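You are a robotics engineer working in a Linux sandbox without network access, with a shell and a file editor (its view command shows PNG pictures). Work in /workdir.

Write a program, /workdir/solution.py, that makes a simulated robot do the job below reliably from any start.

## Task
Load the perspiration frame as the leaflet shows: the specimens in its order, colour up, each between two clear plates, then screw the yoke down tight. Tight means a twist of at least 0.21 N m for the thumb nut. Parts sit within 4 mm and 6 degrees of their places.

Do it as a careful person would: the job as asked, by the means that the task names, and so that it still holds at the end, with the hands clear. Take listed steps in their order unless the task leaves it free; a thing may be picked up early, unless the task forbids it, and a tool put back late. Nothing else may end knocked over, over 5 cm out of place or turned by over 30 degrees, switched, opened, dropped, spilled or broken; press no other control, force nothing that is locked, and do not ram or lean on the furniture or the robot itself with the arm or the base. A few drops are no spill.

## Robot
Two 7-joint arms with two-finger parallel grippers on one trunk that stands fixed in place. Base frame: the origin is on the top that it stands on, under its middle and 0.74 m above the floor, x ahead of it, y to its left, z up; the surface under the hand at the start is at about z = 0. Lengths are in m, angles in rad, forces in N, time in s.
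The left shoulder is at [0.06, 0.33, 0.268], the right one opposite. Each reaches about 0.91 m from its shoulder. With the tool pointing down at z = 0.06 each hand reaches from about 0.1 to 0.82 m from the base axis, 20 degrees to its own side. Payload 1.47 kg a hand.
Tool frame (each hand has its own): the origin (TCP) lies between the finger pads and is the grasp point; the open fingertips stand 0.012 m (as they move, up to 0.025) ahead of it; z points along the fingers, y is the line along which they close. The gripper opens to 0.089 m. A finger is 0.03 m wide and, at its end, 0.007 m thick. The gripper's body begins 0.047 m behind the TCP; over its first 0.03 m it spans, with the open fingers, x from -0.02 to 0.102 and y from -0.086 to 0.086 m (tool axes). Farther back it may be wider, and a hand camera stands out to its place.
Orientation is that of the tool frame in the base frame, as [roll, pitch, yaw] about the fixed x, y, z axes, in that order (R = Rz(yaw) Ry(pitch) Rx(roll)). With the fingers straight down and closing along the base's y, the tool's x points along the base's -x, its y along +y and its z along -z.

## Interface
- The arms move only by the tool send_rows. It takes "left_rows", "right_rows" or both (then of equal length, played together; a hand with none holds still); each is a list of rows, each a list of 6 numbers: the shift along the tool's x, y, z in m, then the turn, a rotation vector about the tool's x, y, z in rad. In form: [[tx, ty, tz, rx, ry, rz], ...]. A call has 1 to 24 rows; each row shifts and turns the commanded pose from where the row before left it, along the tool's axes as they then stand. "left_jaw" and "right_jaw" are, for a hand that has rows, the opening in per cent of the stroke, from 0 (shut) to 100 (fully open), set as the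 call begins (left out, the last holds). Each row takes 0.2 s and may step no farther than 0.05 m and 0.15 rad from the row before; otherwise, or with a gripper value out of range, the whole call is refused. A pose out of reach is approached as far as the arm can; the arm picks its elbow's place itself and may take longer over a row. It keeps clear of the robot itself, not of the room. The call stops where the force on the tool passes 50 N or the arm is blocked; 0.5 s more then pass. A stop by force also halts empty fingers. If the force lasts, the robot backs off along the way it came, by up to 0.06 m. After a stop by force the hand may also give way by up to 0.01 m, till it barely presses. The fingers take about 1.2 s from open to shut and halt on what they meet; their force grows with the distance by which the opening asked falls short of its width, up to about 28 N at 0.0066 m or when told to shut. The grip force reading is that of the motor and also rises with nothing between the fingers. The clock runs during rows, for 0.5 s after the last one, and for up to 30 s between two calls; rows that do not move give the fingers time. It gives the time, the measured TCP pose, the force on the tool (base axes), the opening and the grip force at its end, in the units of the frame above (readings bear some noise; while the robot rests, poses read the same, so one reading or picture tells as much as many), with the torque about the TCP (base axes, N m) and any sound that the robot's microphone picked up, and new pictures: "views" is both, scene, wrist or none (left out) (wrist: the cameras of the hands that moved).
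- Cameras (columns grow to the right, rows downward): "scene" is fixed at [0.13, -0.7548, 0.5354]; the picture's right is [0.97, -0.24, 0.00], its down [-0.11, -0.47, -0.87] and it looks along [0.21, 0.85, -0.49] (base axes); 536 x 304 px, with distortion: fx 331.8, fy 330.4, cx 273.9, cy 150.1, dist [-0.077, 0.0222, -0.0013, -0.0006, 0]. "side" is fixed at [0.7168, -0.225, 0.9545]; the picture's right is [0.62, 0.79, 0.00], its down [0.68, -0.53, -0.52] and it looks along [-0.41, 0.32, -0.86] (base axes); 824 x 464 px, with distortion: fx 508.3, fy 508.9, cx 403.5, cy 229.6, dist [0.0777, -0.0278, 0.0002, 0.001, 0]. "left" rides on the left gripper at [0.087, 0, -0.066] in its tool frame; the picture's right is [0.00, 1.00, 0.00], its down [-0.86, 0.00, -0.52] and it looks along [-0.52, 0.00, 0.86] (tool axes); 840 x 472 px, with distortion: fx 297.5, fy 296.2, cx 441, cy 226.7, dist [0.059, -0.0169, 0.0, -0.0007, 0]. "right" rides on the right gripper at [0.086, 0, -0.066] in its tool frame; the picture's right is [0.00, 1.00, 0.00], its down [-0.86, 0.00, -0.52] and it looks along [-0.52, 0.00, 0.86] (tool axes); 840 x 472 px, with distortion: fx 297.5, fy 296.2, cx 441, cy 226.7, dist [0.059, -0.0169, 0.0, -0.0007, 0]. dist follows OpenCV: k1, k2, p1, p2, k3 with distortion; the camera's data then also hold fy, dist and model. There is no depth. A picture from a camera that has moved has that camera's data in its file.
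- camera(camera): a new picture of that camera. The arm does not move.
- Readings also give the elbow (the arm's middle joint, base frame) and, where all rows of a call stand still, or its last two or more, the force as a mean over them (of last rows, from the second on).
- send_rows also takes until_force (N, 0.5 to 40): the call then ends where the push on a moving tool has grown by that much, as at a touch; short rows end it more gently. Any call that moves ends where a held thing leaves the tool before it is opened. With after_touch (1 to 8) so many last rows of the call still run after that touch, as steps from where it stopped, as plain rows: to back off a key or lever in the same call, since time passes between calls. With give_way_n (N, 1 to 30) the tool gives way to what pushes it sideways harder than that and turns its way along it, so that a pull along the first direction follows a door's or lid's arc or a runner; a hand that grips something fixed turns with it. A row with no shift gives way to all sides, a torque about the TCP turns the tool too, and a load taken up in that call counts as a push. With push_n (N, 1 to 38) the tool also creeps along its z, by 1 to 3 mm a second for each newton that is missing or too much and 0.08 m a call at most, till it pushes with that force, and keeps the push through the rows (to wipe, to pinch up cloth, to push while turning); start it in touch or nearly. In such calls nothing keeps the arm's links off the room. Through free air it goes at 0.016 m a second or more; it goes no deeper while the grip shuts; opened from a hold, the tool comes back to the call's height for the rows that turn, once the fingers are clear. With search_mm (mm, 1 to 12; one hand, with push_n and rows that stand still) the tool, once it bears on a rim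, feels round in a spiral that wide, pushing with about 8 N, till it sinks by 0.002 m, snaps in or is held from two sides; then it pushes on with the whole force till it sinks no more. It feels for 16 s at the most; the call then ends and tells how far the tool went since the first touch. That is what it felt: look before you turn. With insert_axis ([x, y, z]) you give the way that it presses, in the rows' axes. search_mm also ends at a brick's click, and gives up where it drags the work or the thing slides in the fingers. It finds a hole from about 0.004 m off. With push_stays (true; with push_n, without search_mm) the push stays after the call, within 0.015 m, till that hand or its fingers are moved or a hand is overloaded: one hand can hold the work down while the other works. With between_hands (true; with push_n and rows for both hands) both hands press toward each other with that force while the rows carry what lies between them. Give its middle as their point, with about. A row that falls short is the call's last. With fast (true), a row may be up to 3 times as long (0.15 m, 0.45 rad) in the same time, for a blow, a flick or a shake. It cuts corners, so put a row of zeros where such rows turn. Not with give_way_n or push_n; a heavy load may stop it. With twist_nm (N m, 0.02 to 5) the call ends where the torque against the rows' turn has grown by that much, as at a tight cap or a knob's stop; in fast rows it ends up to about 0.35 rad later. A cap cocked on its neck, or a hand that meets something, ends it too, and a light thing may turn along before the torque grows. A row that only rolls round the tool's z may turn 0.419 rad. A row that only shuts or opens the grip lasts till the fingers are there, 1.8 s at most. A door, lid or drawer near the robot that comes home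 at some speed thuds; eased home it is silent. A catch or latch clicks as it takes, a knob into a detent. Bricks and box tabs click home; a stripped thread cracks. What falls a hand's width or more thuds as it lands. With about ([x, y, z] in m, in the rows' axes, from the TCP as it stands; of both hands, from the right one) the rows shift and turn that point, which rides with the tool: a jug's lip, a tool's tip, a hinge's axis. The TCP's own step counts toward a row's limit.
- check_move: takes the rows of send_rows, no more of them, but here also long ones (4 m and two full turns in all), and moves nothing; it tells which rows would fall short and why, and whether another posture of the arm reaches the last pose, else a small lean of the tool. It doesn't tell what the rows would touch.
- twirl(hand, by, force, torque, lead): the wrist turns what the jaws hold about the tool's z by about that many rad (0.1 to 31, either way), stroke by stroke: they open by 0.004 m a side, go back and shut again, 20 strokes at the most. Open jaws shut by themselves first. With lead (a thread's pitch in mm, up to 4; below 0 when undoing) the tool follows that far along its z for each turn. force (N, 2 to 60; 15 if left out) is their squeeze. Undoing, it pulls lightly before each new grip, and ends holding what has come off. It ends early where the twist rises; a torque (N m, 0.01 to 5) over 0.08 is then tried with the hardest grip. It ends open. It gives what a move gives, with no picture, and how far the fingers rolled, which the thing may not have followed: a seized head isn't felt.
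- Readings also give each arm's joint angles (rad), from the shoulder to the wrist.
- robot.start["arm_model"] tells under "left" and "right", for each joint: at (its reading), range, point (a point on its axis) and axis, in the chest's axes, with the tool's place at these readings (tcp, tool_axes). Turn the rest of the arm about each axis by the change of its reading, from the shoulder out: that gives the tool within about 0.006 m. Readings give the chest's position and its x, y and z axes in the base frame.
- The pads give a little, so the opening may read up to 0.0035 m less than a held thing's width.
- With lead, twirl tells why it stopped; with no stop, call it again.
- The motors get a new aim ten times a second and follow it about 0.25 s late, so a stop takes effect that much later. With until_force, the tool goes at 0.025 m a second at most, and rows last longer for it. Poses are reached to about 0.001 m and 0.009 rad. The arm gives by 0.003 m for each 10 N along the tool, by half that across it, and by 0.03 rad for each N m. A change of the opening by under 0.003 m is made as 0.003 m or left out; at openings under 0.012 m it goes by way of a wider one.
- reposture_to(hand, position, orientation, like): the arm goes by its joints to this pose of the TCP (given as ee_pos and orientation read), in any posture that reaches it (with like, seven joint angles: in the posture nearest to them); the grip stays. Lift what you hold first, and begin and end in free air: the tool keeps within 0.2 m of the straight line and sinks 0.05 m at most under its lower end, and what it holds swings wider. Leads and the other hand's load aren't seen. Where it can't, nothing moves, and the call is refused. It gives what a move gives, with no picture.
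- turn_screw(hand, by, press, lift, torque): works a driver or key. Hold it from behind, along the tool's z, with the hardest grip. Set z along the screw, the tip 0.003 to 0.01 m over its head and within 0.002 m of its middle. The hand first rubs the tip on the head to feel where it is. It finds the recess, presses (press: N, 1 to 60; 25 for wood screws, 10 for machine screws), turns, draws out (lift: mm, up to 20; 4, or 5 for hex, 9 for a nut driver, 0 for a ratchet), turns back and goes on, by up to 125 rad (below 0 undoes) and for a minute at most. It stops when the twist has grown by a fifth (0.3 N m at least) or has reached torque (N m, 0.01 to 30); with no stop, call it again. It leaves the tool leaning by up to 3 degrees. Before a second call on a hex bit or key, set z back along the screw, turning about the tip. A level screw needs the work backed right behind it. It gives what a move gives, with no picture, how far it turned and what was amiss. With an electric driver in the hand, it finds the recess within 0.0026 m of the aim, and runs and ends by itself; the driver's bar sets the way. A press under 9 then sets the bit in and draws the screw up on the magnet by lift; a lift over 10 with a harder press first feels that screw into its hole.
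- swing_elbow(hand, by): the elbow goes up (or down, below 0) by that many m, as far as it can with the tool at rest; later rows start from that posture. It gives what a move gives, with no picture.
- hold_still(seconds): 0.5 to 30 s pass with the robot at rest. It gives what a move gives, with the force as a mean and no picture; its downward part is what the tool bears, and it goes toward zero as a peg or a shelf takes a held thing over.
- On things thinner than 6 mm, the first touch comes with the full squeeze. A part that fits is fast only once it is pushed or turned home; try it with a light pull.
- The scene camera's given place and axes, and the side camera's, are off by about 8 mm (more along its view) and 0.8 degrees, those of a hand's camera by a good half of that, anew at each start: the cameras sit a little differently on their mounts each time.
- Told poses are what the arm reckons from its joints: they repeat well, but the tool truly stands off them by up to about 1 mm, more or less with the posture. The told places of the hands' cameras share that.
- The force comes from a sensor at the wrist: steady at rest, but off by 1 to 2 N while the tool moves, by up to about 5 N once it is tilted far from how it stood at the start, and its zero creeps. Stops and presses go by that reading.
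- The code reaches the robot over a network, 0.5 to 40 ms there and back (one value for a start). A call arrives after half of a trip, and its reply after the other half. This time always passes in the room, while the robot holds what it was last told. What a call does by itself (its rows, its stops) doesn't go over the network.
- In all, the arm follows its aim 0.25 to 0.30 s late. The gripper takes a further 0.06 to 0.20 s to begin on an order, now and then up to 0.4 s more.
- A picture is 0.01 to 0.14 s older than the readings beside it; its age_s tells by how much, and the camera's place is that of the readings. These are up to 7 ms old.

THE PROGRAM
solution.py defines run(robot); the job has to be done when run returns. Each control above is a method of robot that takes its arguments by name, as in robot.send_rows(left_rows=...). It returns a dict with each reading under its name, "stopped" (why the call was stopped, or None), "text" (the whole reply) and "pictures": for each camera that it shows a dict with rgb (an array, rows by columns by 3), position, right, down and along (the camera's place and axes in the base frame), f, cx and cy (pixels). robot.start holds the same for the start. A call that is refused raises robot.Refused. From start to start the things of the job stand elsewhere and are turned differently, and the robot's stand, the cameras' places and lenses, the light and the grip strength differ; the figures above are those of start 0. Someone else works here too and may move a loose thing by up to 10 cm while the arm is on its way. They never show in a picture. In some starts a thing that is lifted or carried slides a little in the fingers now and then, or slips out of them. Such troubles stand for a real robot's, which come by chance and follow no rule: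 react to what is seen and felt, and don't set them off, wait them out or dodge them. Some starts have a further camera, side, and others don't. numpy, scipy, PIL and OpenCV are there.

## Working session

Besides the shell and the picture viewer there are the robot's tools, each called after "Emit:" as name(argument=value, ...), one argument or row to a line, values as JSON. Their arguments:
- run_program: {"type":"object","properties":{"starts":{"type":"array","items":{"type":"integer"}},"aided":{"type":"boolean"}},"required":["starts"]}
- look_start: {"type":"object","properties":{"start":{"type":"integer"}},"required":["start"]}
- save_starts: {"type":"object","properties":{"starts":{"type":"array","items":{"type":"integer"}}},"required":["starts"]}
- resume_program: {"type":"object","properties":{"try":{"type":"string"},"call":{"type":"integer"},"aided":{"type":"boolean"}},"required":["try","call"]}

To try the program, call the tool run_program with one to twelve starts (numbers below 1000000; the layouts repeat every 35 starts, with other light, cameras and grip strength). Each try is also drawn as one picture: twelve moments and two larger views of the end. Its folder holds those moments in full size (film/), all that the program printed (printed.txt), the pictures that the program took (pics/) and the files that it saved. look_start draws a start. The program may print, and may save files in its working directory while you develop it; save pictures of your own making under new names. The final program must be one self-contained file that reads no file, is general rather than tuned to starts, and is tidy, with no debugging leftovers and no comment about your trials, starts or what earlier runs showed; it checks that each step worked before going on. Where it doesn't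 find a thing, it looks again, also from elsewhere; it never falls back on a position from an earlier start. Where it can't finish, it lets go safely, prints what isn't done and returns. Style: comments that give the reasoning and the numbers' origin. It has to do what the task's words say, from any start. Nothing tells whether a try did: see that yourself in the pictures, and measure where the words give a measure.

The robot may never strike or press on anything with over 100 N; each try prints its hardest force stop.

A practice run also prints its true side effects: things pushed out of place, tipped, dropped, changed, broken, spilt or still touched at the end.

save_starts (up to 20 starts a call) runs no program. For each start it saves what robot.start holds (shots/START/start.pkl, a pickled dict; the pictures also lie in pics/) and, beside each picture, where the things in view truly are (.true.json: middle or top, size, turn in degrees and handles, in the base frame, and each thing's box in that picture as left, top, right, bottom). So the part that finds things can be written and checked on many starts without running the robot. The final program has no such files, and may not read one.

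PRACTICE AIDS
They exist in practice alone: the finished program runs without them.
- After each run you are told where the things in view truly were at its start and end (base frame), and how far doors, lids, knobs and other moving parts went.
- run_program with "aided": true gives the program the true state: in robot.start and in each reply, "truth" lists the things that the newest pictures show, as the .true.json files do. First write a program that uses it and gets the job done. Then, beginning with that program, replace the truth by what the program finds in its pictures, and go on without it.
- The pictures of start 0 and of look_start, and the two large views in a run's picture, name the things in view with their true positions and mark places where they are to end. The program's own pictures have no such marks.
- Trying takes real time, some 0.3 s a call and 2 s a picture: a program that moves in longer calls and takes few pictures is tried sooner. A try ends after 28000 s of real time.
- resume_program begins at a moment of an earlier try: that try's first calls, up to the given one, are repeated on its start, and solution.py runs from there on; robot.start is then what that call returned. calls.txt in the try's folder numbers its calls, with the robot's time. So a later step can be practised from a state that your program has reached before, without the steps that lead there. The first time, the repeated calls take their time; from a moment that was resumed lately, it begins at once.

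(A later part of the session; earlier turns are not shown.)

```bash
cd /workdir/dev; cat p3_job.py
```

```text
# ----------------------------------------------------------------------------------------------
# The job
# ----------------------------------------------------------------------------------------------
NEAR, FAR = 0.22, 0.70       # the ring round a shoulder that an upright hand reaches with ease
SURE = 0.55                  # this share of an outline on edges is a fit; chance gives a third
SPARE_GAP = 0.014            # leaves a finger 7 mm to the part and more to its neighbours
SQUEEZE = 0.008              # over the 6.6 mm that give the full grip
SNUG, TIGHT = 0.05, 0.32     # N m: a nut that just bears, and half as much again as is asked
STROKE_TURNS = [flat_pose(0, 0, 0, -turn) for turn in (1.3, 2.6)]     # one stroke of the wrist


def nut_turns(x):
    """Headings for the hand at a stud, first those that put the camera over the frame."""
    return [turn + np.pi * (x < 0) for turn in (0, 0.5, -0.5, 1.0, -1.0, 1.5, -1.5)]


def pinch(part, turn):
    """The tool's pose for a pinch across a part's middle. The fingertips come just under a thin
    part on its rails, and stay clear of the top and of what a part will be set on."""
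    tips = {PLATE: -0.0005, PRESSURE_PLATE: 0.0, YOKE: 0.001, NUT: 0.005}.get(part.kind, -0.001)
    tips = max(tips, 0.0005 - part.place[2])
    return part.pose @ flat_pose(0, 0, tips + fingertip(part.kind.width), turn) @ FINGERS_DOWN


def corners(length, width, low, high):
    return np.array(list(itertools.product((length / 2, -length / 2), (width / 2, -width / 2),
                                           (low, high))))


class Job:
    def __init__(self, robot):
        self.robot, self.pilot = robot, Pilot(robot)
        self.wanted = dict(KIT)     # how many of each kind are still lying about
        self.parts = []             # those of them whose place is known
        self.frame = None           # the frame's pose
        self.stack = FRAME.thickness

    # ---- looking

    def look(self, arm):
        return View(arm, self.robot.camera(camera=arm.side)["pictures"][arm.side])

    def look_around(self, x, y):
        """Four pictures all round from each hand. Until the wall is known the elbows stay
        upright, and only the last joint turns."""
        arms = sorted(self.pilot.arms, key=lambda arm: arm.outward * arm.pose[1, 3])
        views = []
        for arm in arms:
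            self.pilot.run(arm, [at_height(arm.pose, 0.38)], gap=STROKE)
            joints = arm.postures(hand_pose(x, arm.outward * y, 0.38, np.pi))[0]
            for angle in np.copysign(1, arm.joints[6]) * np.array([2.4, 0.8, -0.8, -2.4]):
                joints[6] = angle
                arm.swing_to(joints)
                views.append(self.look(arm))
        return views

    def look_at(self, point, z=0.3):
        """A view from above a place, or from as near to that as an arm gets with ease."""
        for arm in sorted(self.pilot.arms, key=lambda arm: abs(arm.polar(point)[0] - 0.45)):
            radius, bearing = arm.polar(point)
            place = arm.around(np.clip(radius, 0.27, 0.6), bearing)
            turns = (0.7, -0.7, 1.4, -1.4) if radius > 0.6 else (np.pi, 2.3, -2.3, 1.5, -1.5)
            options = [[hand_pose(*place, height, bearing + turn)]
                       for height in (z, 0.38) for turn in turns]
            try:
                self.go(arm, options)
                return self.look(arm)
            except NoWay:
                continue
        return None

    def note(self, view, middle, reach):
        """Bring the list of parts up to date with a view, and return those that it shows."""
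        hide_leaflet(view, self.pilot.leaflet)
        seen = find_parts(view, [kind for kind in KIT if self.wanted[kind]], middle, reach)
        for part in seen:       # a look from far aside counts for less
            part.score -= np.hypot(*(part.place - view.camera[:3, 3])[:2])
        frames = [part for part in seen if part.kind is FRAME]
        if frames and (self.frame is None or frames[0].score > 0.5
                       and np.linalg.norm(frames[0].place - self.frame[:3, 3]) > 0.02):
            self.frame = frames[0].pose
        seen = [part for part in seen if part.kind is not FRAME and not (
            self.frame is not None and Part(FRAME, self.frame).covers(part.place))]
        for part in self.parts:
            part.score -= 0.01  # and so does an older one
        self.parts = distinct(seen + self.parts)
        return seen

    def known(self, kind):
        return [part for part in self.parts if part.kind is kind][:self.wanted[kind]]

    def hunt(self, found, near=None):
        """Look over the top from one place after another, until found() is true."""
        places = [np.array([x, y, 0]) for x in (0.3, 0.55, 0.75) for y in (0, 0.3, -0.3, 0.6, -0.6)]
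        places = [p for p in places if apply(inverse(self.pilot.leaflet), p)[0] < 0.1]
        if near is not None:
            places = [near] + sorted(places, key=lambda p: np.linalg.norm(p - near))
        for place in places:
            if found():
                break
            view = self.look_at(place)
            if view:
                self.note(view, place, 0.4)
        return found()

    def survey(self):
        """Find the leaflet, the frame and the parts. Returns the specimens' order."""
        views = []
        for x, y in ((0.40, 0.27), (0.48, 0.20), (0.34, 0.30)):
            views += self.look_around(x, y)
            for arm in self.pilot.arms:
                grey = top_colour([view for view in views if view.arm is arm])
                arm.cast = arm.cast + grey - grey.mean()
            leaflet = find_leaflet(views)
            if leaflet is not None:
                break
        else:
            raise Trouble("the leaflet is not to be seen")
        self.pilot.set_room(leaflet)
        for view in views:
            self.note(view, view.camera[:3, 3] - 0.12 * view.tool[:3, 0], 0.48)
        log('survey', leaflet[:2, 3], [(k.name, len(self.known(k))) for k in KIT if k is not FRAME and len(self.known(k)) < KIT[k]], self.frame is not None)  #DBG
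        if not self.hunt(lambda: self.frame is not None):
            raise Trouble("the frame is not to be seen")
        return self.read_leaflet()

    def read_leaflet(self):
        """Face the page from the front, leaning so that it lies clear of the fingers."""
        leaflet, views = self.pilot.leaflet, []
        for before, aside, z, lean in ((0.06, -0.05, 0.36, 0.45), (0.0, -0.08, 0.34, 0.3),
                                       (0.06, 0.05, 0.38, 0.6), (0.12, 0.0, 0.36, 0.3)):
            options = [[leaflet @ hand_pose(-before, aside, z, turn, lean)]
                       for turn in (0, 0.3, -0.3)]
            for arm in sorted(self.pilot.arms,
                              key=lambda arm: abs(arm.polar(options[0][0][:3, 3])[0] - 0.5)):
                try:
                    self.go(arm, options)
                except NoWay:
                    continue
                views.append(self.look(arm))
                order = read_order(views, leaflet)
                if order:
                    return order
                break
        raise Trouble("the leaflet's order can't be read")

    def calibrate(self, arm):
        """Find where the camera truly sits on the tool, from views of the frame with the hand
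        turned far apart. The camera stands over the frame, so that no side of it shows."""
        for _ in range(3):
            views, poses = [], []
            bearing = arm.polar(self.frame[:3, 3])[1]
            sweep = np.copysign(1, wrap(heading(arm.pose) - bearing))
            for turn, z, lean, back in ((1.3, 0.27, -0.3, 0), (2.5, 0.21, -0.38, 0),
                                        (3.8, 0.23, -0.1, 0.07), (5.0, 0.25, -0.2, 0.03)):
                options = []
                for change in (0, 0.4, -0.4, 0.8, -0.8):
                    tool = hand_pose(0, 0, 0, bearing + sweep * turn + change, lean)
                    eye = np.r_[self.frame[:2, 3] + back * tool[:2, 0], z]
                    options.append([shifted(tool, *(eye - (tool @ arm.mount)[:3, 3]))])
                try:
                    self.go(arm, options)
                except NoWay:
                    continue
                view = self.look(arm)
                for frame in find_parts(view, [FRAME], self.frame[:3, 3], 0.22)[:1]:
                    pose, support = measure(view, FRAME, frame.pose, (.005, .005, .006, 0, 0, .05),
                                            (0, 0, 0, .015, .015, 0))
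                    log('  calib', support, six(pose))  #DBG
                    if support > SURE:
                        views.append(view)
                        poses.append(pose)
                        self.frame = flat_pose(*pose[:2, 3], 0, heading(pose))
            if len(views) >= 3:
                mount, frame, misfit = fit_mount(arm, views, poses)
                log('calibrated', arm.side, misfit, six(inverse(arm.mount) @ mount), six(frame))  #DBG
                if misfit < 1.2:
                    arm.mount, arm.calibrated, self.frame = mount, True, frame
                    return
            self.find_frame()
        raise Trouble(f"the {arm.side} camera can't be calibrated")

    def find_frame(self):
        last, self.frame = self.frame, None
        if not self.hunt(lambda: self.frame is not None, last[:3, 3]):
            self.frame = last
            raise Trouble("the frame is not to be seen")

    # ---- moving

    def go(self, arm, options, gap=None):
        self.pilot.park(self.pilot.other(arm))
        return self.pilot.go(arm, options, gap)

    def strain(self, arm, point):
        """How awkward a place is for an arm; 0 in its easy ring."""
        radius = arm.polar(point)[0]
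        crossing = self.pilot.other(arm).polar(point)[0] < 0.25
        return ((radius < NEAR) + 10 * max(0, NEAR - radius) + 100 * max(0, radius - FAR)
                + 1.5 * crossing)

    def elbow_room(self, tool, gap):
        """How far the hand keeps from the frame's studs and pins."""
        balls = hand_balls(inverse(self.frame) @ tool, gap)
        posts = [(x, 0, STUD_TOP) for x in (STUD_X, -STUD_X)]
        posts += itertools.product((PIN_X, -PIN_X), (PIN_Y, -PIN_Y), [PIN_TOP])
        return min(rod_clearance(balls, (x, y, 0), (x, y, z), 0.004) for x, y, z in posts)

    # ---- picking up

    def approach(self, kind, x):
        """Bring the handiest arm over the handiest part of a kind, if possible in a posture
        that serves at the frame as well. Returns the arm, the part and the pinch's turn."""
        def effort(choice):
            arm, part = choice
            return (self.strain(arm, part.place) + self.strain(arm, self.frame[:3, 3])
                    + 0.3 * abs(arm.polar(part.place)[0] - 0.45) + 0.3 * (not arm.calibrated)
                    + 0.2 * (arm.polar(arm.pose[:3, 3])[1] * arm.outward > 0.85))

        gap = kind.width + SPARE_GAP
        for arm, part in sorted(itertools.product(self.pilot.arms, self.known(kind)), key=effort):
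            turns = np.arange(8) * np.pi / 4 if kind is NUT else (0, np.pi)
            room = [min(0.01, self.elbow_room(pinch(part, turn), gap)) for turn in turns]
            turns = [turn for turn, left in zip(turns, room) if left > max(room) - 0.003]
            picks = [[at_height(pinch(part, turn), TRAVEL_Z), pinch(part, turn)] for turn in turns]
            if not self.pilot.in_reach(arm, picks, gap):
                continue
            if not arm.calibrated:
                self.calibrate(arm)
            seat = self.frame @ make_pose((x, 0, self.stack))
            ends = [pinch(Part(kind, seat), turn) for turn in (0, np.pi)]
            whole = [pick + [pick[0], at_height(end, TRAVEL_Z), end]
                     for pick in picks for end in ends]
            for options in (whole, picks):
                try:
                    index = self.go(arm, options, gap)
                    return arm, part, turns[index * len(picks) // len(options)]
                except NoWay:
                    continue
        raise Trouble(f"no {kind.name} is in reach")

    def size_up(self, arm, part, reach):
        """Measure a part that lies under the hand. Returns whether it is still there."""
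        view = self.look(arm)
        turn = 0 if part.kind is NUT else 10 * reach
        pose, support = measure(view, part.kind, part.pose, (reach, reach, 0.7 * reach, 0, 0, turn),
                                (0, 0, 0, .02, .02, 0))
        log('  size', part.kind.name, round(support, 2), six(inverse(part.pose) @ pose), truth=(part.kind, pose))  #DBG
        if support > SURE and looks_like(view, part.kind, pose):
            level = part.kind.rest if pose[2, 3] > part.kind.rest / 2 else 0.0
            part.pose = flat_pose(*pose[:2, 3], level, heading(pose))
            return True
        self.parts.remove(part)
        self.note(view, part.place, 0.22)
        return False

    def fetch(self, kind, x):
        """Pick up a part. Returns the arm that holds it and its pose in the tool's axes."""
        last = None
        for _ in range(8):
            if not self.hunt(lambda: self.known(kind), last):
                break
            arm, part, turn = self.approach(kind, x)
            last = part.place
            # It may be moved at any time, so it is measured from above and again from close by.
            if not self.size_up(arm, part, 0.018):
                continue
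            self.pilot.run(arm, [at_height(pinch(part, turn), TRAVEL_Z),
                                 shifted(pinch(part, turn), z=0.03)])
            if not self.size_up(arm, part, 0.005):
                continue
            tool = pinch(part, turn)
            self.pilot.run(arm, [shifted(tool, z=0.024)])
            arm.feel_down(tool, 0.004)
            log('  low', six(inverse(tool) @ arm.pose))  #DBG
            if arm.pose[2, 3] < tool[2, 3] + 0.0015:
                arm.set_gap(kind.width - SQUEEZE)
                grip = inverse(arm.pose) @ part.pose @ flat_pose(0, 0, 0, turn)
                grip = make_pose(grip[:3, 3] * (1, 0, 1), FINGERS_DOWN[:3, :3])
                if arm.holds(kind):
                    arm.load = kind
                    self.pilot.run(arm, [shifted(arm.pose, z=0.02), at_height(arm.pose, TRAVEL_Z)])
                    if arm.holds(kind):
                        self.parts.remove(part)
                        return arm, grip
            log('  pick failed', arm.gap)  #DBG
            self.let_go(arm, kind)
        raise Trouble(f"a {kind.name} can't be found and picked up")

    def let_go(self, arm, kind):
        arm.set_gap(kind.width + SPARE_GAP)
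        arm.load = None
        self.pilot.run(arm, [at_height(arm.pose, max(TRAVEL_Z, arm.pose[2, 3]))])

    # ---- setting down

    def aim(self, arm, kind, grip):
        """From above the frame, measure the part in the fingers and the frame in one picture:
        what is left of the camera's error then cancels. Returns the part's pose in the tool's
        axes, or None if it isn't made out, and whether the frame is where it was."""
        view = self.look(arm)
        pitch = 0 if kind is NUT else 0.2
        pose, support = measure(view, kind, view.tool @ grip, (.012, 0, .004, 0, pitch, 0),
                                (0, .002, 0, .01, .02, 0 if kind is NUT else .02))
        log('  aim', round(support, 2), six(inverse(view.tool @ grip) @ pose), truth=(kind, pose))  #DBG
        view.hide(apply(pose, corners(kind.length + 0.004, kind.width + 0.004, 0,
                                      kind.thickness + 0.002)))
        return inverse(view.tool) @ pose if support > SURE else None, self.check_frame(view)

    def check_frame(self, view):
        """Measure the frame anew. Returns whether it is still about where it was."""
        top = min(self.stack, PIN_TOP - 0.005)
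        view.hide(apply(self.frame, corners(PLATE.length + 0.002, PLATE.width + 0.002, top, top)))
        if not self.wanted[YOKE]:
            view.hide(apply(self.frame, corners(YOKE.length, YOKE.width + 0.002,
                                                self.stack - YOKE.thickness, self.stack)))
        frame, support = measure(view, FRAME, self.frame, (.006, .006, 0, 0, 0, .04))
        log('  frame', round(support, 2), six(inverse(self.frame) @ frame)[[0, 1, 5]], truth=(FRAME, frame))  #DBG
        if support > SURE:
            self.frame = frame
        return support > SURE

    def lower(self, arm, grip, seat):
        """Lower a held part until it touches. Returns how far over its seat that is. It creeps
        past the tops of the studs and the pins and onto the seat, and is steered back onto its
        line before each of them."""
        for level, depth in ((STUD_TOP, 0.004), (PIN_TOP, 0.005), (seat[2, 3], 0.003)):
            if level < seat[2, 3] or 0 < level - seat[2, 3] < 0.008:
                continue
            tool = at_height(seat, level) @ inverse(grip)
            if (arm.feel_down(shifted(tool, z=0.004), 0.004)
                    or arm.feel_down(shifted(tool, z=-depth), 0.0012)):
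                break
        log('  lowered', six(inverse(seat) @ arm.pose @ grip), arm.force, arm.readings[arm.side + '_torque'])  #DBG
        return (arm.pose @ grip)[2, 3] - seat[2, 3]

    def over_frame(self, arm, kind, grip, x):
        """Carry a part over its place. Returns its pose in the tool's axes and its seat."""
        for _ in range(4):
            if kind is NUT:     # with the camera over the frame, and room to turn the wrist
                seats = [flat_pose(x, 0, STUD_TOP, turn) for turn in nut_turns(x)]
                plans = [(seat, stroke) for stroke in (STROKE_TURNS, []) for seat in seats]
            else:
                plans = [(flat_pose(x, 0, self.stack, turn), []) for turn in (0, np.pi)]
            hover = STUD_TOP + (0.02 if kind is NUT else 0.012)
            options = [[self.frame @ pose @ inverse(grip)
                        for pose in [at_height(seat, hover), seat] + [seat @ t for t in stroke]]
                       for seat, stroke in plans]
            seat = plans[self.go(arm, options)][0]
            if not arm.holds(kind):
                raise Dropped(f"the {kind.name} is no longer in the fingers")
            held, in_place = self.aim(arm, kind, grip)
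            grip = grip if held is None else held
            if in_place:
                return grip, self.frame @ seat
            self.find_frame()
        raise Trouble("the frame can't be measured")

    def seat(self, arm, kind, grip):
        """Set a held part on the stack, and let go."""
        for _ in range(5):
            grip, seat = self.over_frame(arm, kind, grip, 0)
            self.pilot.run(arm, [at_height(seat, STUD_TOP + 0.008) @ inverse(grip)])
            if self.lower(arm, grip, seat) < 0.004:
                self.let_go(arm, kind)
                log('  laid', truth=(kind, seat), view=self.look(arm))  #DBG
                return
            self.pilot.run(arm, [shifted(arm.pose, z=STUD_TOP + 0.012 - (arm.pose @ grip)[2, 3])])
        raise Trouble(f"the {kind.name} doesn't go into the frame")

    def lay(self, kind, x=0.0):
        """Fetch a part and put it in its place: on the stack, or a nut on the stud at x."""
        log('LAY', kind.name)  #DBG
        for _ in range(4):
            arm, grip = self.fetch(kind, x)
            try:
                if kind is NUT:
                    self.start_nut(arm, grip, x)
                else:
                    self.seat(arm, kind, grip)
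                    self.stack += BOSS_TOP if kind is PRESSURE_PLATE else kind.thickness
                self.wanted[kind] -= 1
                dump(self)  #DBG
                return arm
            except Dropped:
                place = arm.pose[:3, 3]
                self.let_go(arm, kind)
                log('  DROPPED', six(arm.pose), truth=(kind, flat_pose(*place[:2], 0, heading(arm.pose))), view=self.look(arm)); dump(self)  #DBG
                if np.linalg.norm((place - self.frame[:3, 3])[:2]) < 0.1: raise  #DBG
                self.note(self.look(arm), place, 0.22)
        raise Trouble(f"the {kind.name} keeps slipping out of the fingers")

    # ---- the nuts

    def start_nut(self, arm, grip, x):
        """Set a held nut on its stud. Its bore has a chamfer, which centres it from 1.5 mm off
        if the hand presses and gives way; from farther off it has to be felt for."""
        for _ in range(4):
            grip, seat = self.over_frame(arm, NUT, grip, x)
            tool = seat @ inverse(grip)
            self.pilot.run(arm, [shifted(tool, z=0.005)])
            if arm.feel_down(shifted(tool, z=-LEAD_IN - 0.003), 0.0012):
                for way in ({"give_way_n": 1.5, "push_n": 8}, {"search_mm": 3, "push_n": 6}):
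                    arm.send([STILL] * 10, **way)
                    off = arm.pose[:3, 3] - tool[:3, 3]
                    log('  nut', list(way)[0], off * 1000, truth=(NUT, arm.pose @ grip))  #DBG
                    if abs(off[2] + LEAD_IN) < 0.6 * LEAD_IN and np.hypot(*off[:2]) < 0.005:
                        arm.load = None
                        arm.twirl(2.0, SNUG)
                        return
            self.pilot.run(arm, [shifted(arm.pose, z=0.02)])
        raise Trouble("the nut doesn't go onto its stud")

    def grip_nut(self, arm, x):
        """Bring the open fingers round the nut on a stud. Returns its height over the yoke."""
        gap = NUT.width + SPARE_GAP
        for _ in range(3):
            nuts = [flat_pose(x, 0, self.stack + 0.004, turn) for turn in nut_turns(x)]
            plans = [(nut, stroke) for stroke in (STROKE_TURNS, []) for nut in nuts]
            tool = lambda pose, turn=0: pinch(Part(NUT, self.frame @ pose), turn)
            options = [[shifted(tool(nut), z=0.025), tool(nut)] + [tool(nut @ t) for t in stroke]
                       for nut, stroke in plans]
            nut = plans[self.go(arm, options, gap)][0]
            view = self.look(arm)
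            pose, support = measure(view, NUT, self.frame @ nut, (.002, .002, .008, 0, 0, 0))
            if not self.check_frame(view):
                self.find_frame()
                continue
            # The size of the nut tells its height less well than the line of sight does,
            # which is known to meet the stud's axis.
            eye, top = view.camera[:3, 3], apply(pose, (0, 0, NUT.thickness))
            sight = (top - eye) / np.linalg.norm((top - eye)[:2])
            miss = apply(self.frame, (x, 0, 0))[:2] - top[:2]
            top = top + sight * (miss @ sight[:2])
            height = top[2] - NUT.thickness
            log('  on stud', round(support, 2), 'h %.1f' % (1000 * (height - self.stack)), miss * 1000, truth=(NUT, shifted(make_pose(top), z=-NUT.thickness)))  #DBG
            if support > SURE:
                seated = make_pose((*top[:2], height), (self.frame @ nut)[:3, :3])
                self.pilot.run(arm, [shifted(pinch(Part(NUT, seated), 0), z=0.015)])
                if not arm.feel_down(pinch(Part(NUT, seated), 0), 0.004):
                    return height - self.stack
        raise Trouble("a nut isn't found on its stud")

    def screw(self, arm, x, torque):
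        """Turn the nut on a stud until it bears on the yoke with a twist."""
        for _ in range(10):
            height = self.grip_nut(arm, x)
            turn = 2 * np.pi * height / PITCH       # what is left of the way down
            bears = arm.twirl(np.clip(turn + 4, 3, 15), torque)
            log('  twirl', torque, bears, arm.readings['fingers rolled'], arm.readings['strokes'], arm.joints)  #DBG
            self.pilot.run(arm, [shifted(arm.pose, z=0.025)], gap=NUT.width + SPARE_GAP)
            if bears and turn - arm.readings["fingers rolled"] < 6:
                return
        raise Trouble("a nut doesn't come to bear on the yoke")

    def work(self):
        order = self.survey()
        for specimen in order:
            self.lay(PLATE)
            self.lay(specimen)
        for kind in (PLATE, PRESSURE_PLATE, YOKE):
            self.lay(kind)
        self.nuts()

    def nuts(self):
        for x in (STUD_X, -STUD_X):
            arm = self.lay(NUT, x)
            self.screw(arm, x, SNUG)
        for x, torque in ((-STUD_X, TIGHT / 2), (STUD_X, TIGHT), (-STUD_X, TIGHT), (STUD_X, TIGHT)):
            self.screw(arm, x, torque)
        log('  end', view=self.look(arm)); dump(self)  #DBG
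        self.pilot.park(arm)
```

```bash
cd /workdir/dev; cat p2a_view.py p2b_find.py p2c_fit.py
```

```text
# ----------------------------------------------------------------------------------------------
# Pictures
# ----------------------------------------------------------------------------------------------
class View:
    """A picture of a hand camera. Colours are kept as logarithms, so that a contrast reads
    the same in bright and in dim light."""

    def __init__(self, arm, picture):
        self.arm, self.tool = arm, arm.pose
        self.focus = np.array([picture["f"], picture["fy"]])
        self.middle = np.array([picture["cx"], picture["cy"]])
        self.lens = picture["dist"]
        self.log = np.log(cv2.GaussianBlur(picture["rgb"].astype(np.float32), (0, 0), 0.7) + 12)
        self.free = np.ones(self.log.shape[:2], np.float32)      # 0 where something hides the top
        self.free[440:] = 0                                      # the palm
        spare = 0.001 if arm.calibrated else 0.006               # the mount is some 4 mm off
        inner, tip = arm.gap / 2 - spare, fingertip(arm.gap) + spare
        for side in (1, -1):
            for front, back in (((0.008, 0.0), (0.016, 0.045)), ((0.02, 0.043), (0.04, 0.064))):
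                self.hide(apply(self.tool, [(x, side * (inner + y), tip - behind)
                                            for thick, behind in (front, back)
                                            for x in (-0.016, 0.016)
                                            for y in (0, thick + 2 * spare)]))

    @property
    def camera(self):
        return self.tool @ self.arm.mount

    def project(self, points, camera=None):
        """The pixels of points; far outside the picture for those that the lens can't see."""
        seen = apply(inverse(self.camera if camera is None else camera), points)
        x, y = np.moveaxis(seen[..., :2] / np.maximum(seen[..., 2:], 1e-3), -1, 0)
        k1, k2, p1, p2, k3 = self.lens
        r2 = np.minimum(x * x + y * y, 3.0)
        swell = 1 + r2 * (k1 + r2 * (k2 + r2 * k3))
        bent = np.stack([x * swell + 2 * p1 * x * y + p2 * (r2 + 2 * x * x),
                         y * swell + 2 * p2 * x * y + p1 * (r2 + 2 * y * y)], -1)
        return np.clip(bent * self.focus + self.middle, -5000, 5000)

    def hide(self, corners):
        hull = cv2.convexHull(np.rint(self.project(corners)).astype(np.int32))
        cv2.fillConvexPoly(self.free, hull, 0)

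    def read(self, pixels):
        """The colours at a grid of pixels, with the tint taken off, and which of them count."""
        pixels = pixels.astype(np.float32)
        colours = cv2.remap(self.log, pixels, None, cv2.INTER_LINEAR,
                            borderMode=cv2.BORDER_REPLICATE)
        return colours - self.arm.cast, cv2.remap(self.free, pixels, None, cv2.INTER_LINEAR) > 0.99

    def patch(self, pose, xs, ys, z=0.0):
        """What is seen on a grid in the plane of a pose."""
        x, y = np.meshgrid(xs, ys)
        return self.read(self.project(apply(pose, np.stack([x, y, np.full_like(x, z)], -1))))


def hue(colours):
    """A colour without its brightness, as a complex number: the angle is the hue (red at 0,
    green at 120 degrees, blue at 240) and the size tells how strong it is."""
    return colours @ np.exp(2j * np.pi / 3 * np.arange(3)).astype(np.complex64)


def has_hue(colours, angle, strength, spread=12):
    tone = hue(colours) * np.exp(-1j * np.radians(angle))
    return (np.abs(np.angle(tone)) < np.radians(spread)) & (np.abs(tone) > strength)


def salience(colours):
    """Every part is brighter than the grey top, or more colourful, or both."""
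    return colours.mean(-1) + 1.5 * np.abs(hue(colours))


# ----------------------------------------------------------------------------------------------
# Finding the parts
# ----------------------------------------------------------------------------------------------
@dataclass(eq=False)
class Part:
    kind: Kind
    pose: np.ndarray
    score: float = 0.0

    @property
    def place(self):
        return self.pose[:3, 3]

    def covers(self, point, margin=0.0):
        x, y, _ = np.abs(apply(inverse(self.pose), point))
        return x < self.kind.length / 2 + margin and y < self.kind.width / 2 + margin


CELL = 0.0025      # of a plan view: about two pixels, seen from the height of the survey


def outline_scores(field, free, sizes):
    """For each size of rectangle and each cell of a plan view: how much of the outline shows
    as an edge that rises inward, at the best of the turns tried, and that turn."""
    side = len(field)
    middle = ((side - 1) / 2, (side - 1) / 2)
    field = cv2.GaussianBlur(field, (0, 0), 0.7)
    free = cv2.erode(free.astype(np.float32), np.ones((3, 3)))
    best = {size: (np.zeros_like(field), np.zeros_like(field)) for size in sizes}
    for degrees in np.arange(0, 90, 3.75):
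        spin = cv2.getRotationMatrix2D(middle, degrees, 1)
        turned, counts = (cv2.warpAffine(a, spin, (side, side)) for a in (field, free))
        slopes = [cv2.Sobel(turned, -1, 1 - axis, axis, scale=0.25) * (counts > 0.99)
                  for axis in (0, 1)]
        # The top's mottling has slopes of up to 0.03; a plate's edge on a sheen has 0.12.
        edges = {(axis, sign): cv2.dilate(
            np.clip((sign * slopes[axis] - 0.7 * np.abs(slopes[1 - axis]) - 0.03) / 0.08, 0, 1),
            np.ones((1, 3) if axis == 0 else (3, 1))) for axis in (0, 1) for sign in (1, -1)}
        for size, upright in itertools.product(sizes, (0, 1)):
            cells = np.divide(size[::-1] if upright else size, CELL)
            sides = []
            for (axis, sign), edge in edges.items():
                run = int(cells[1 - axis] / 2 - 1) * 2 + 1
                share = cv2.blur(edge, (1, run) if axis == 0 else (run, 1))
                sides.append(np.roll(share, sign * round(cells[axis] / 2), 1 - axis))
            score = (np.minimum.reduce(sides) + sum(sides) / 4) / 2
            score = cv2.warpAffine(score, spin, (side, side),
                                   flags=cv2.WARP_INVERSE_MAP | cv2.INTER_LINEAR)
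            better = score > best[size][0]
            best[size][0][better] = score[better]
            best[size][1][better] = np.radians(degrees + 90 * upright)
    return best


def peaks(score, least):
    """Row and column of a map's local maxima, the highest first."""
    smooth = cv2.GaussianBlur(score, (0, 0), 1.0)
    rows, columns = np.nonzero((smooth == cv2.dilate(smooth, np.ones((9, 9)))) & (score > least))
    return sorted(zip(rows, columns), key=lambda cell: -score[cell])


def at_level(view, point, z):
    """The point at height z that is seen in the same direction."""
    eye = view.camera[:3, 3]
    return eye + (point - eye) * (z - eye[2]) / (point[2] - eye[2])


def looks_like(view, kind, pose):
    """Whether the colours on a part's face are those of its kind."""
    xs, ys = np.linspace(-0.42, 0.42, 21) * kind.length, np.linspace(-0.35, 0.35, 9) * kind.width
    colours, free = view.patch(pose, xs, ys, kind.thickness)
    if free.mean() < 0.7:
        return False
    level = colours.mean(-1)
    grey = (np.abs(hue(colours)) < 0.1)[free].mean()
    if kind is FRAME:       # the ends stay bare when it is loaded
        return (np.abs(hue(colours[:, [0, -1]])) < 0.12).mean() > 0.7
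    if kind in (PLATE, PRESSURE_PLATE):
        spots = [view.patch(pose, x + np.linspace(-0.004, 0.004, 3), np.linspace(-0.004, 0.004, 3),
                            BOSS_TOP - 0.004)[0] for x in (-BOSS_X, BOSS_X)]
        bosses = all(np.median(spot) < np.percentile(level[free], 75) - 0.3
                     and np.median(np.abs(hue(spot))) < 0.1 for spot in spots)
        if kind is PRESSURE_PLATE:
            return bosses and grey > 0.7
        # Where a lamp is mirrored in it, a clear plate is white.
        teal = has_hue(colours, kind.hue, 0.06, 20) & (np.abs(hue(colours)) < 0.35)
        return not bosses and teal[free].mean() > max(0.1, 0.8 - grey)
    return has_hue(colours, kind.hue, 0.25)[free].mean() > 0.6


def on_the_top(view, part):
    """Grey all round tells a part of this job from things on the floor or the next bench."""
    xs, ys = (np.linspace(-1, 1, 15) * (size / 2 + 0.02)
              for size in (part.kind.length, part.kind.width))
    colours, free = view.patch(part.pose, xs, ys)
    free[1:-1, 1:-1] = False
    return (part.place[0] > 0.02 and free.any()
            and np.percentile(np.abs(hue(colours[free])), 35) < 0.08)


def find_nuts(view, colours, free, points):
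    """Brass patches of a nut's size. Seen aslant its side shows too, which about doubles it."""
    brass = has_hue(colours, NUT.hue, 0.3, 14) & free
    brass = cv2.morphologyEx(brass.astype(np.uint8), cv2.MORPH_CLOSE, np.ones((5, 5)))
    for contour in cv2.findContours(brass, cv2.RETR_EXTERNAL, cv2.CHAIN_APPROX_NONE)[0]:
        (column, row), sides, _ = cv2.minAreaRect(contour)
        narrow, long = (np.sort(sides) + 1) * CELL
        whole = cv2.dilate(cv2.drawContours(brass * 0, [contour], 0, 1, -1), np.ones((3, 3))) > 0
        if 0.023 < narrow < 0.04 and long < 0.058 and free[whole].all():
            x, y, _ = at_level(view, points[round(row), round(column)], NUT.thickness * 0.6)
            yield Part(NUT, flat_pose(x, y, 0, 0), narrow / long)


def find_parts(view, kinds, middle, reach):
    """The parts of these kinds that a view shows within reach of a place, the surest first."""
    steps = np.arange(-round(reach / CELL), round(reach / CELL) + 1) * CELL
    plane = flat_pose(middle[0], middle[1], FRAME.thickness, 0)
    colours, free = view.patch(plane, steps, steps)
    points = apply(plane, np.stack([*np.meshgrid(steps, steps), np.zeros(free.shape)], -1))
    found = list(find_nuts(view, colours, free, points)) if NUT in kinds else []
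    boxes = [kind for kind in kinds if kind is not NUT]
    scores = outline_scores(salience(colours), free, {(k.length, k.width) for k in boxes})
    for kind in boxes:
        score, turn = scores[kind.length, kind.width]
        for cell in peaks(score, 0.55):
            x, y, _ = at_level(view, points[cell], kind.rest + kind.thickness)
            pose = flat_pose(x, y, kind.rest, turn[cell])
            if looks_like(view, kind, pose):
                found.append(Part(kind, pose, float(score[cell])))
    return distinct([part for part in found if on_the_top(view, part)])


def distinct(parts):
    """The parts, the surest first, less those that lie where a surer one does."""
    kept = []
    for part in sorted(parts, key=lambda p: -p.score):
        if not any(other.covers(part.place, 0.004) or part.covers(other.place) for other in kept):
            kept.append(part)
    return kept


# ----------------------------------------------------------------------------------------------
# The leaflet
# ----------------------------------------------------------------------------------------------
def top_colour(views):
    """The colour of the bare top, which fills most of the room between the arms."""
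    patches = [view.patch(np.eye(4), np.arange(0.1, 0.5, 0.005), np.arange(-0.35, 0.35, 0.005))
               for view in views]
    return np.median(np.vstack([colours[free] for colours, free in patches]), axis=0)


def find_leaflet(views):
    """Its foot edge is the one line on the top that is as long as the leaflet is wide, with
    paper behind it and bare top before it and past both ends. Only what lies on the top
    looks alike from all views, so their median is searched. Returns its pose, or None."""
    cell, middle = 0.005, (0.4, 0.0)
    steps = np.arange(-170, 171) * cell
    layers = []
    for view in views:
        colours, free = view.patch(flat_pose(*middle, 0, 0), steps, steps)
        light = colours.mean(-1) - top_colour([v for v in views if v.arm is view.arm]).mean()
        layers.append(np.ma.array(np.clip(light / 0.5, 0, 1), mask=~free))
    paper = np.ma.median(np.ma.stack(layers), axis=0).filled(0.5).astype(np.float32)
    half, best = round(LEAFLET_WIDTH / 2 / cell), (0.3, None)
    for degrees in np.arange(-120, 121, 2):
        spin = cv2.getRotationMatrix2D((170, 170), degrees, 1)
        turned = cv2.warpAffine(paper, spin, paper.shape, borderValue=0.5)
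        strip, spot = cv2.blur(turned, (3, 2 * half - 5)), cv2.blur(turned, (3, 5))
        inside, ends = np.roll(strip, -2, 1), []
        for sign in (1, -1):
            ends.append(np.roll(spot, (sign * (half - 4), -2), (0, 1))
                        - np.roll(spot, (sign * (half + 4), -2), (0, 1)))
        edge = inside - np.roll(strip, 2, 1)
        score = np.minimum.reduce([edge, *ends]) * 0.3 + edge * 0.5 + sum(ends) * 0.1
        row, column = np.unravel_index(score.argmax(), score.shape)
        if score[row, column] > best[0] and min(e[row, column] for e in ends) > 0.2:
            turn = flat_pose(*middle, 0, np.radians(degrees))
            best = score[row, column], turn @ make_pose((steps[column], steps[row], 0))
    return best[1]


def leaflet_face(leaflet):
    """The printed face: x to the reader's right, y up the page."""
    upright = make_pose(matrix=[[0, 0, -1], [-1, 0, 0], [0, 1, 0]])
    return leaflet @ nudge((0, 0, 0, 0, LEAFLET_LEAN, 0)) @ upright


def hide_leaflet(view, leaflet):
    """Its drawings of parts are not to be taken for parts."""
    x, y = np.meshgrid(np.linspace(-0.5, 0.5, 13) * LEAFLET_WIDTH, np.linspace(0.01, 0.31, 9))
    grid = apply(leaflet_face(leaflet), np.stack([x, y, 0 * x], -1))
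    for row, column in np.ndindex(8, 12):
        corners = grid[row:row + 2, column:column + 2].reshape(4, 3)
        if apply(inverse(view.camera), corners)[:, 2].min() > 0.02:
            view.hide(corners)


def read_order(views, leaflet):
    """The specimens in the leaflet's order, or None if the views leave doubt. Its steps stand
    in rows of five cells of 81 x 88 mm. Steps 3, 5, 7 and 9 each show a new specimen in full
    colour over the faded stack."""
    strength = np.zeros((4, len(SPECIMENS)))
    for number, step in enumerate((3, 5, 7, 9)):
        row, column = divmod(step - 1, 5)
        xs = 0.081 * (column - 2) + np.arange(-0.032, 0.032, 0.001)
        ys = 0.235 - 0.088 * row + np.arange(-0.022, 0.022, 0.001)
        patches = [view.patch(leaflet_face(leaflet), xs, ys) for view in views]
        whole = [colours for colours, free in patches if free.mean() > 0.97]
        if not whole:
            return None
        for colours in whole:
            paper = colours[colours.mean(-1) > np.percentile(colours.mean(-1), 75)].mean(0)
            for k, kind in enumerate(SPECIMENS):
                strength[number, k] += has_hue(colours - paper, kind.hue, 0.32, 22).mean() / len(whole)
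    log('  read', strength.round(3).tolist())  #DBG
    fit = lambda order: strength[range(4), order].min()
    best, second = sorted(itertools.permutations(range(4)), key=fit, reverse=True)[:2]
    if fit(best) < 0.02 or fit(best) < 3 * fit(second):
        return None
    return [SPECIMENS[k] for k in best]


# ----------------------------------------------------------------------------------------------
# Measuring a part to a fraction of a millimetre
# ----------------------------------------------------------------------------------------------
def circle(x, z, radius, count):
    angles = np.arange(count) * 2 * np.pi / count
    ring = np.c_[np.cos(angles), np.sin(angles), 0 * angles]
    return (x, 0, z) + radius * ring, ring


def wireframe(kind, eye):
    """Points on the edges of a part that show from eye (given in the part's axes), and the
    level direction square to the edge at each. A side that faces the eye ends at its foot;
    its upper edge counts too if the two are some four pixels (0.013 rad) apart."""
    if kind is NUT:
        foot, outward = circle(0, NUT_HUB, kind.width / 2, 40)
        top = circle(0, kind.thickness - 0.0002, kind.width / 2 - 0.0008, 40)[0]    # chamfered
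        facing = ((eye - foot) * outward).sum(1, keepdims=True) > 0
        pieces = [(np.where(facing, foot, top), outward),
                  circle(0, kind.thickness, NUT_BORE / 2, 32)]
        return tuple(np.vstack(a) for a in zip(*pieces))
    pieces = []
    for axis, sign in itertools.product((0, 1), (1, -1)):
        out, run = np.roll((kind.length / 2, kind.width / 2), -axis)
        outward, along = sign * np.eye(3)[axis], np.eye(3)[1 - axis]
        foot = out * outward + np.linspace(-1, 1, 24)[:, None] * (run - 0.002) * along
        sight = eye - out * outward
        spread = sight @ outward / (sight @ sight) * kind.thickness
        heights = [kind.thickness] if spread <= 0 else [0, kind.thickness][:1 + (spread > 0.013)]
        pieces += [(foot + (0, 0, z), np.tile(outward, (len(foot), 1))) for z in heights]
    if kind is YOKE:
        pieces += [circle(x, kind.thickness, YOKE_BORE / 2, 16) for x in (STUD_X, -STUD_X)]
    return tuple(np.vstack(a) for a in zip(*pieces))


class Edges:
    """How sharply the colour changes across a part's outline, for each point of the outline
    and each offset from it in half pixels."""

    def __init__(self, view, kind, pose, spans):
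        points, outward = wireframe(kind, apply(inverse(pose), view.camera[:3, 3]))
        pixels = view.project(apply(pose, points))
        along = view.project(apply(pose, points + 1e-4 * np.cross(outward, (0, 0, 1)))) - pixels
        along /= np.linalg.norm(along, axis=1, keepdims=True) + 1e-9
        across = along[:, ::-1] * (1, -1)        # outward, for a part seen from above
        # Pixels across the edge for each m or rad that the part moves by.
        rates = np.stack([((view.project(apply(pose @ nudge(step), points)) - pixels) * across)
                          .sum(1) / 1e-4 for step in 1e-4 * np.eye(6)], 1)
        self.reach = int(2 * min(70, (np.abs(rates) @ spans).max()) + 24)
        offsets = np.arange(-self.reach - 2, self.reach + 3) / 2
        lines = pixels[:, None] + offsets[:, None] * across[:, None]
        reads = [view.read(lines + k * along[:, None]) for k in (-1.5, 0, 1.5)]
        colours = np.mean([np.exp(c) for c, _ in reads], axis=0)
        free = reads[1][1][:, 4:] & reads[1][1][:, :-4]
        self.slope = np.linalg.norm(colours[:, 4:] - colours[:, :-4], axis=-1) * free
        # Grain makes steps of up to 4 % of the brightness; a plate's edge makes 10 to 30 %.
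        step = np.maximum(self.slope / np.linalg.norm(colours[:, 2:-2], axis=-1) - 0.04, 0)
        ridge = self.slope >= cv2.dilate(self.slope, np.ones((1, 5)))
        self.ridges = (ridge * step / (step + 0.06)).astype(np.float32)
        if kind in SPECIMENS:       # its stitches make edges too, but with webbing beyond them
            webbing = has_hue(np.log(colours[:, 2:-2]), kind.hue, 0.2, 20).astype(np.float32)
            self.ridges *= np.roll(cv2.blur(webbing, (13, 1)), -12, 1) < 0.4
        self.shown = free[:, self.reach]
        self.points, self.outward, self.pixels = points, outward, pixels
        self.across, self.rates = across, rates

    def best_change(self, spans, blur):
        """The change of pose, from a grid, that brings the most points onto edges. Returns
        the grid's steps as well."""
        steps = blur / np.percentile(np.abs(self.rates), 90, axis=0).clip(1)
        axes = [np.arange(-n, n + 1) * step for step, n in zip(steps, np.rint(spans / steps))]
        changes = np.stack(np.meshgrid(*axes), -1).reshape(-1, 6).astype(np.float32)
        spread = np.max([np.roll(self.ridges, k, 1) * (1 - (k / (2 * blur + 1)) ** 2)
                         for k in range(-2 * blur, 2 * blur + 1)], axis=0)
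        spread[:, [0, -1]] = 0
        score = np.zeros(len(changes))
        for profile, rate in zip(spread, self.rates):
            score += profile.take(np.rint(2 * changes @ rate).astype(int) + self.reach, mode="clip")
        score -= 2 * ((changes / np.maximum(spans, steps)) ** 2).sum(1)     # ties go to the nearer
        return changes[score.argmax()], steps

    def offsets(self, within=2.5):
        """The offset in pixels of the clearest edge close to each point, and its weight."""
        near = np.arange(-int(2 * within), int(2 * within) + 1)
        weighed = self.ridges[:, self.reach + near] * (1 - (near / (2 * within + 1)) ** 2)
        rows, at = np.arange(len(weighed)), self.reach + near[weighed.argmax(1)]
        before, top, after = (self.slope[rows, at + k] for k in (-1, 0, 1))
        between_cells = 0.5 * (before - after) / np.minimum(before - 2 * top + after, -1e-6)
        return (at - self.reach + between_cells.clip(-1, 1)) / 2, weighed.max(1) * self.shown


def measure(view, kind, pose, spans, play=None):
    """Fit a part's outline to a view. The pose may be off by spans (shifts and turns in the
    part's axes), which a grid is searched for, and by the smaller play, which least squares
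    takes up. Returns the pose and the share of the outline that bears it out."""
    spans = np.array(spans, float)
    play = spans if play is None else np.maximum(spans, play)
    for blur in (3, 1):
        change, steps = Edges(view, kind, pose, spans).best_change(spans, blur)
        pose, spans = pose @ nudge(change), np.minimum(spans, 1.5 * steps)
    moved = np.zeros(6)
    for tolerance in (4.0, 2.5, 1.5, 1.0, 0.8):
        edges = Edges(view, kind, pose, np.zeros(6))
        offsets, weights = edges.offsets(tolerance + 1.5)
        weights = weights / (1 + (offsets / tolerance) ** 2) ** 2
        rates = edges.rates * play
        normal = rates.T * weights @ rates + np.eye(6)
        change = np.linalg.solve(normal, rates.T @ (weights * offsets) - moved)
        pose, moved = pose @ nudge(change * play), moved + change
    # Both the length and the width have to be borne out, by ten points each at the least.
    hits = (np.abs(offsets) < 1.2) & (weights > 0.12)
    groups = [edges.shown & (np.abs(edges.outward[:, axis]) > 0.7) for axis in (0, 1)]
    return pose, min(hits[group].sum() / max(10, group.sum()) for group in groups)


def fit_mount(arm, views, poses):
    """The camera's place on the tool with which the frame's outline, as fitted in each view
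    by itself, comes out at one level place in all of them. Returns the two places, and what
    is left of the misfit in pixels."""
    marks = []
    for view, pose in zip(views, poses):
        edges = Edges(view, FRAME, pose, np.zeros(6))
        offsets, weights = edges.offsets()
        good = (weights > 0.3) & (np.abs(offsets) < 1.2)
        seen = edges.pixels + offsets[:, None] * edges.across
        # A fit may have the frame either way round.
        turn = flat_pose(0, 0, 0, np.pi * np.rint((heading(pose) - heading(poses[0])) / np.pi))
        marks.append((view, apply(turn, edges.points[good]), seen[good], edges.across[good]))

    def misfit(unknown):
        frame, mount = flat_pose(*unknown[6:8], 0, unknown[8]), arm.mount @ nudge(unknown[:6])
        errors = [((view.project(apply(frame, points), view.tool @ mount) - seen) * across).sum(1)
                  for view, points, seen, across in marks]
        # The mount is off by some 4 mm and 0.4 degrees. The two dozen points of a side share
        # the arm's own error of half a pixel, so against that each is worth only 2.5 pixels.
        return np.concatenate(errors + [2.5 * unknown[:6] / np.repeat((0.004, 0.007), 3)])

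    guess = np.r_[np.zeros(6), poses[0][:2, 3], heading(poses[0])]
    result = least_squares(misfit, guess, x_scale=0.001)
    return (arm.mount @ nudge(result.x[:6]), flat_pose(*result.x[6:8], 0, result.x[8]),
            np.percentile(np.abs(result.fun), 80))
```

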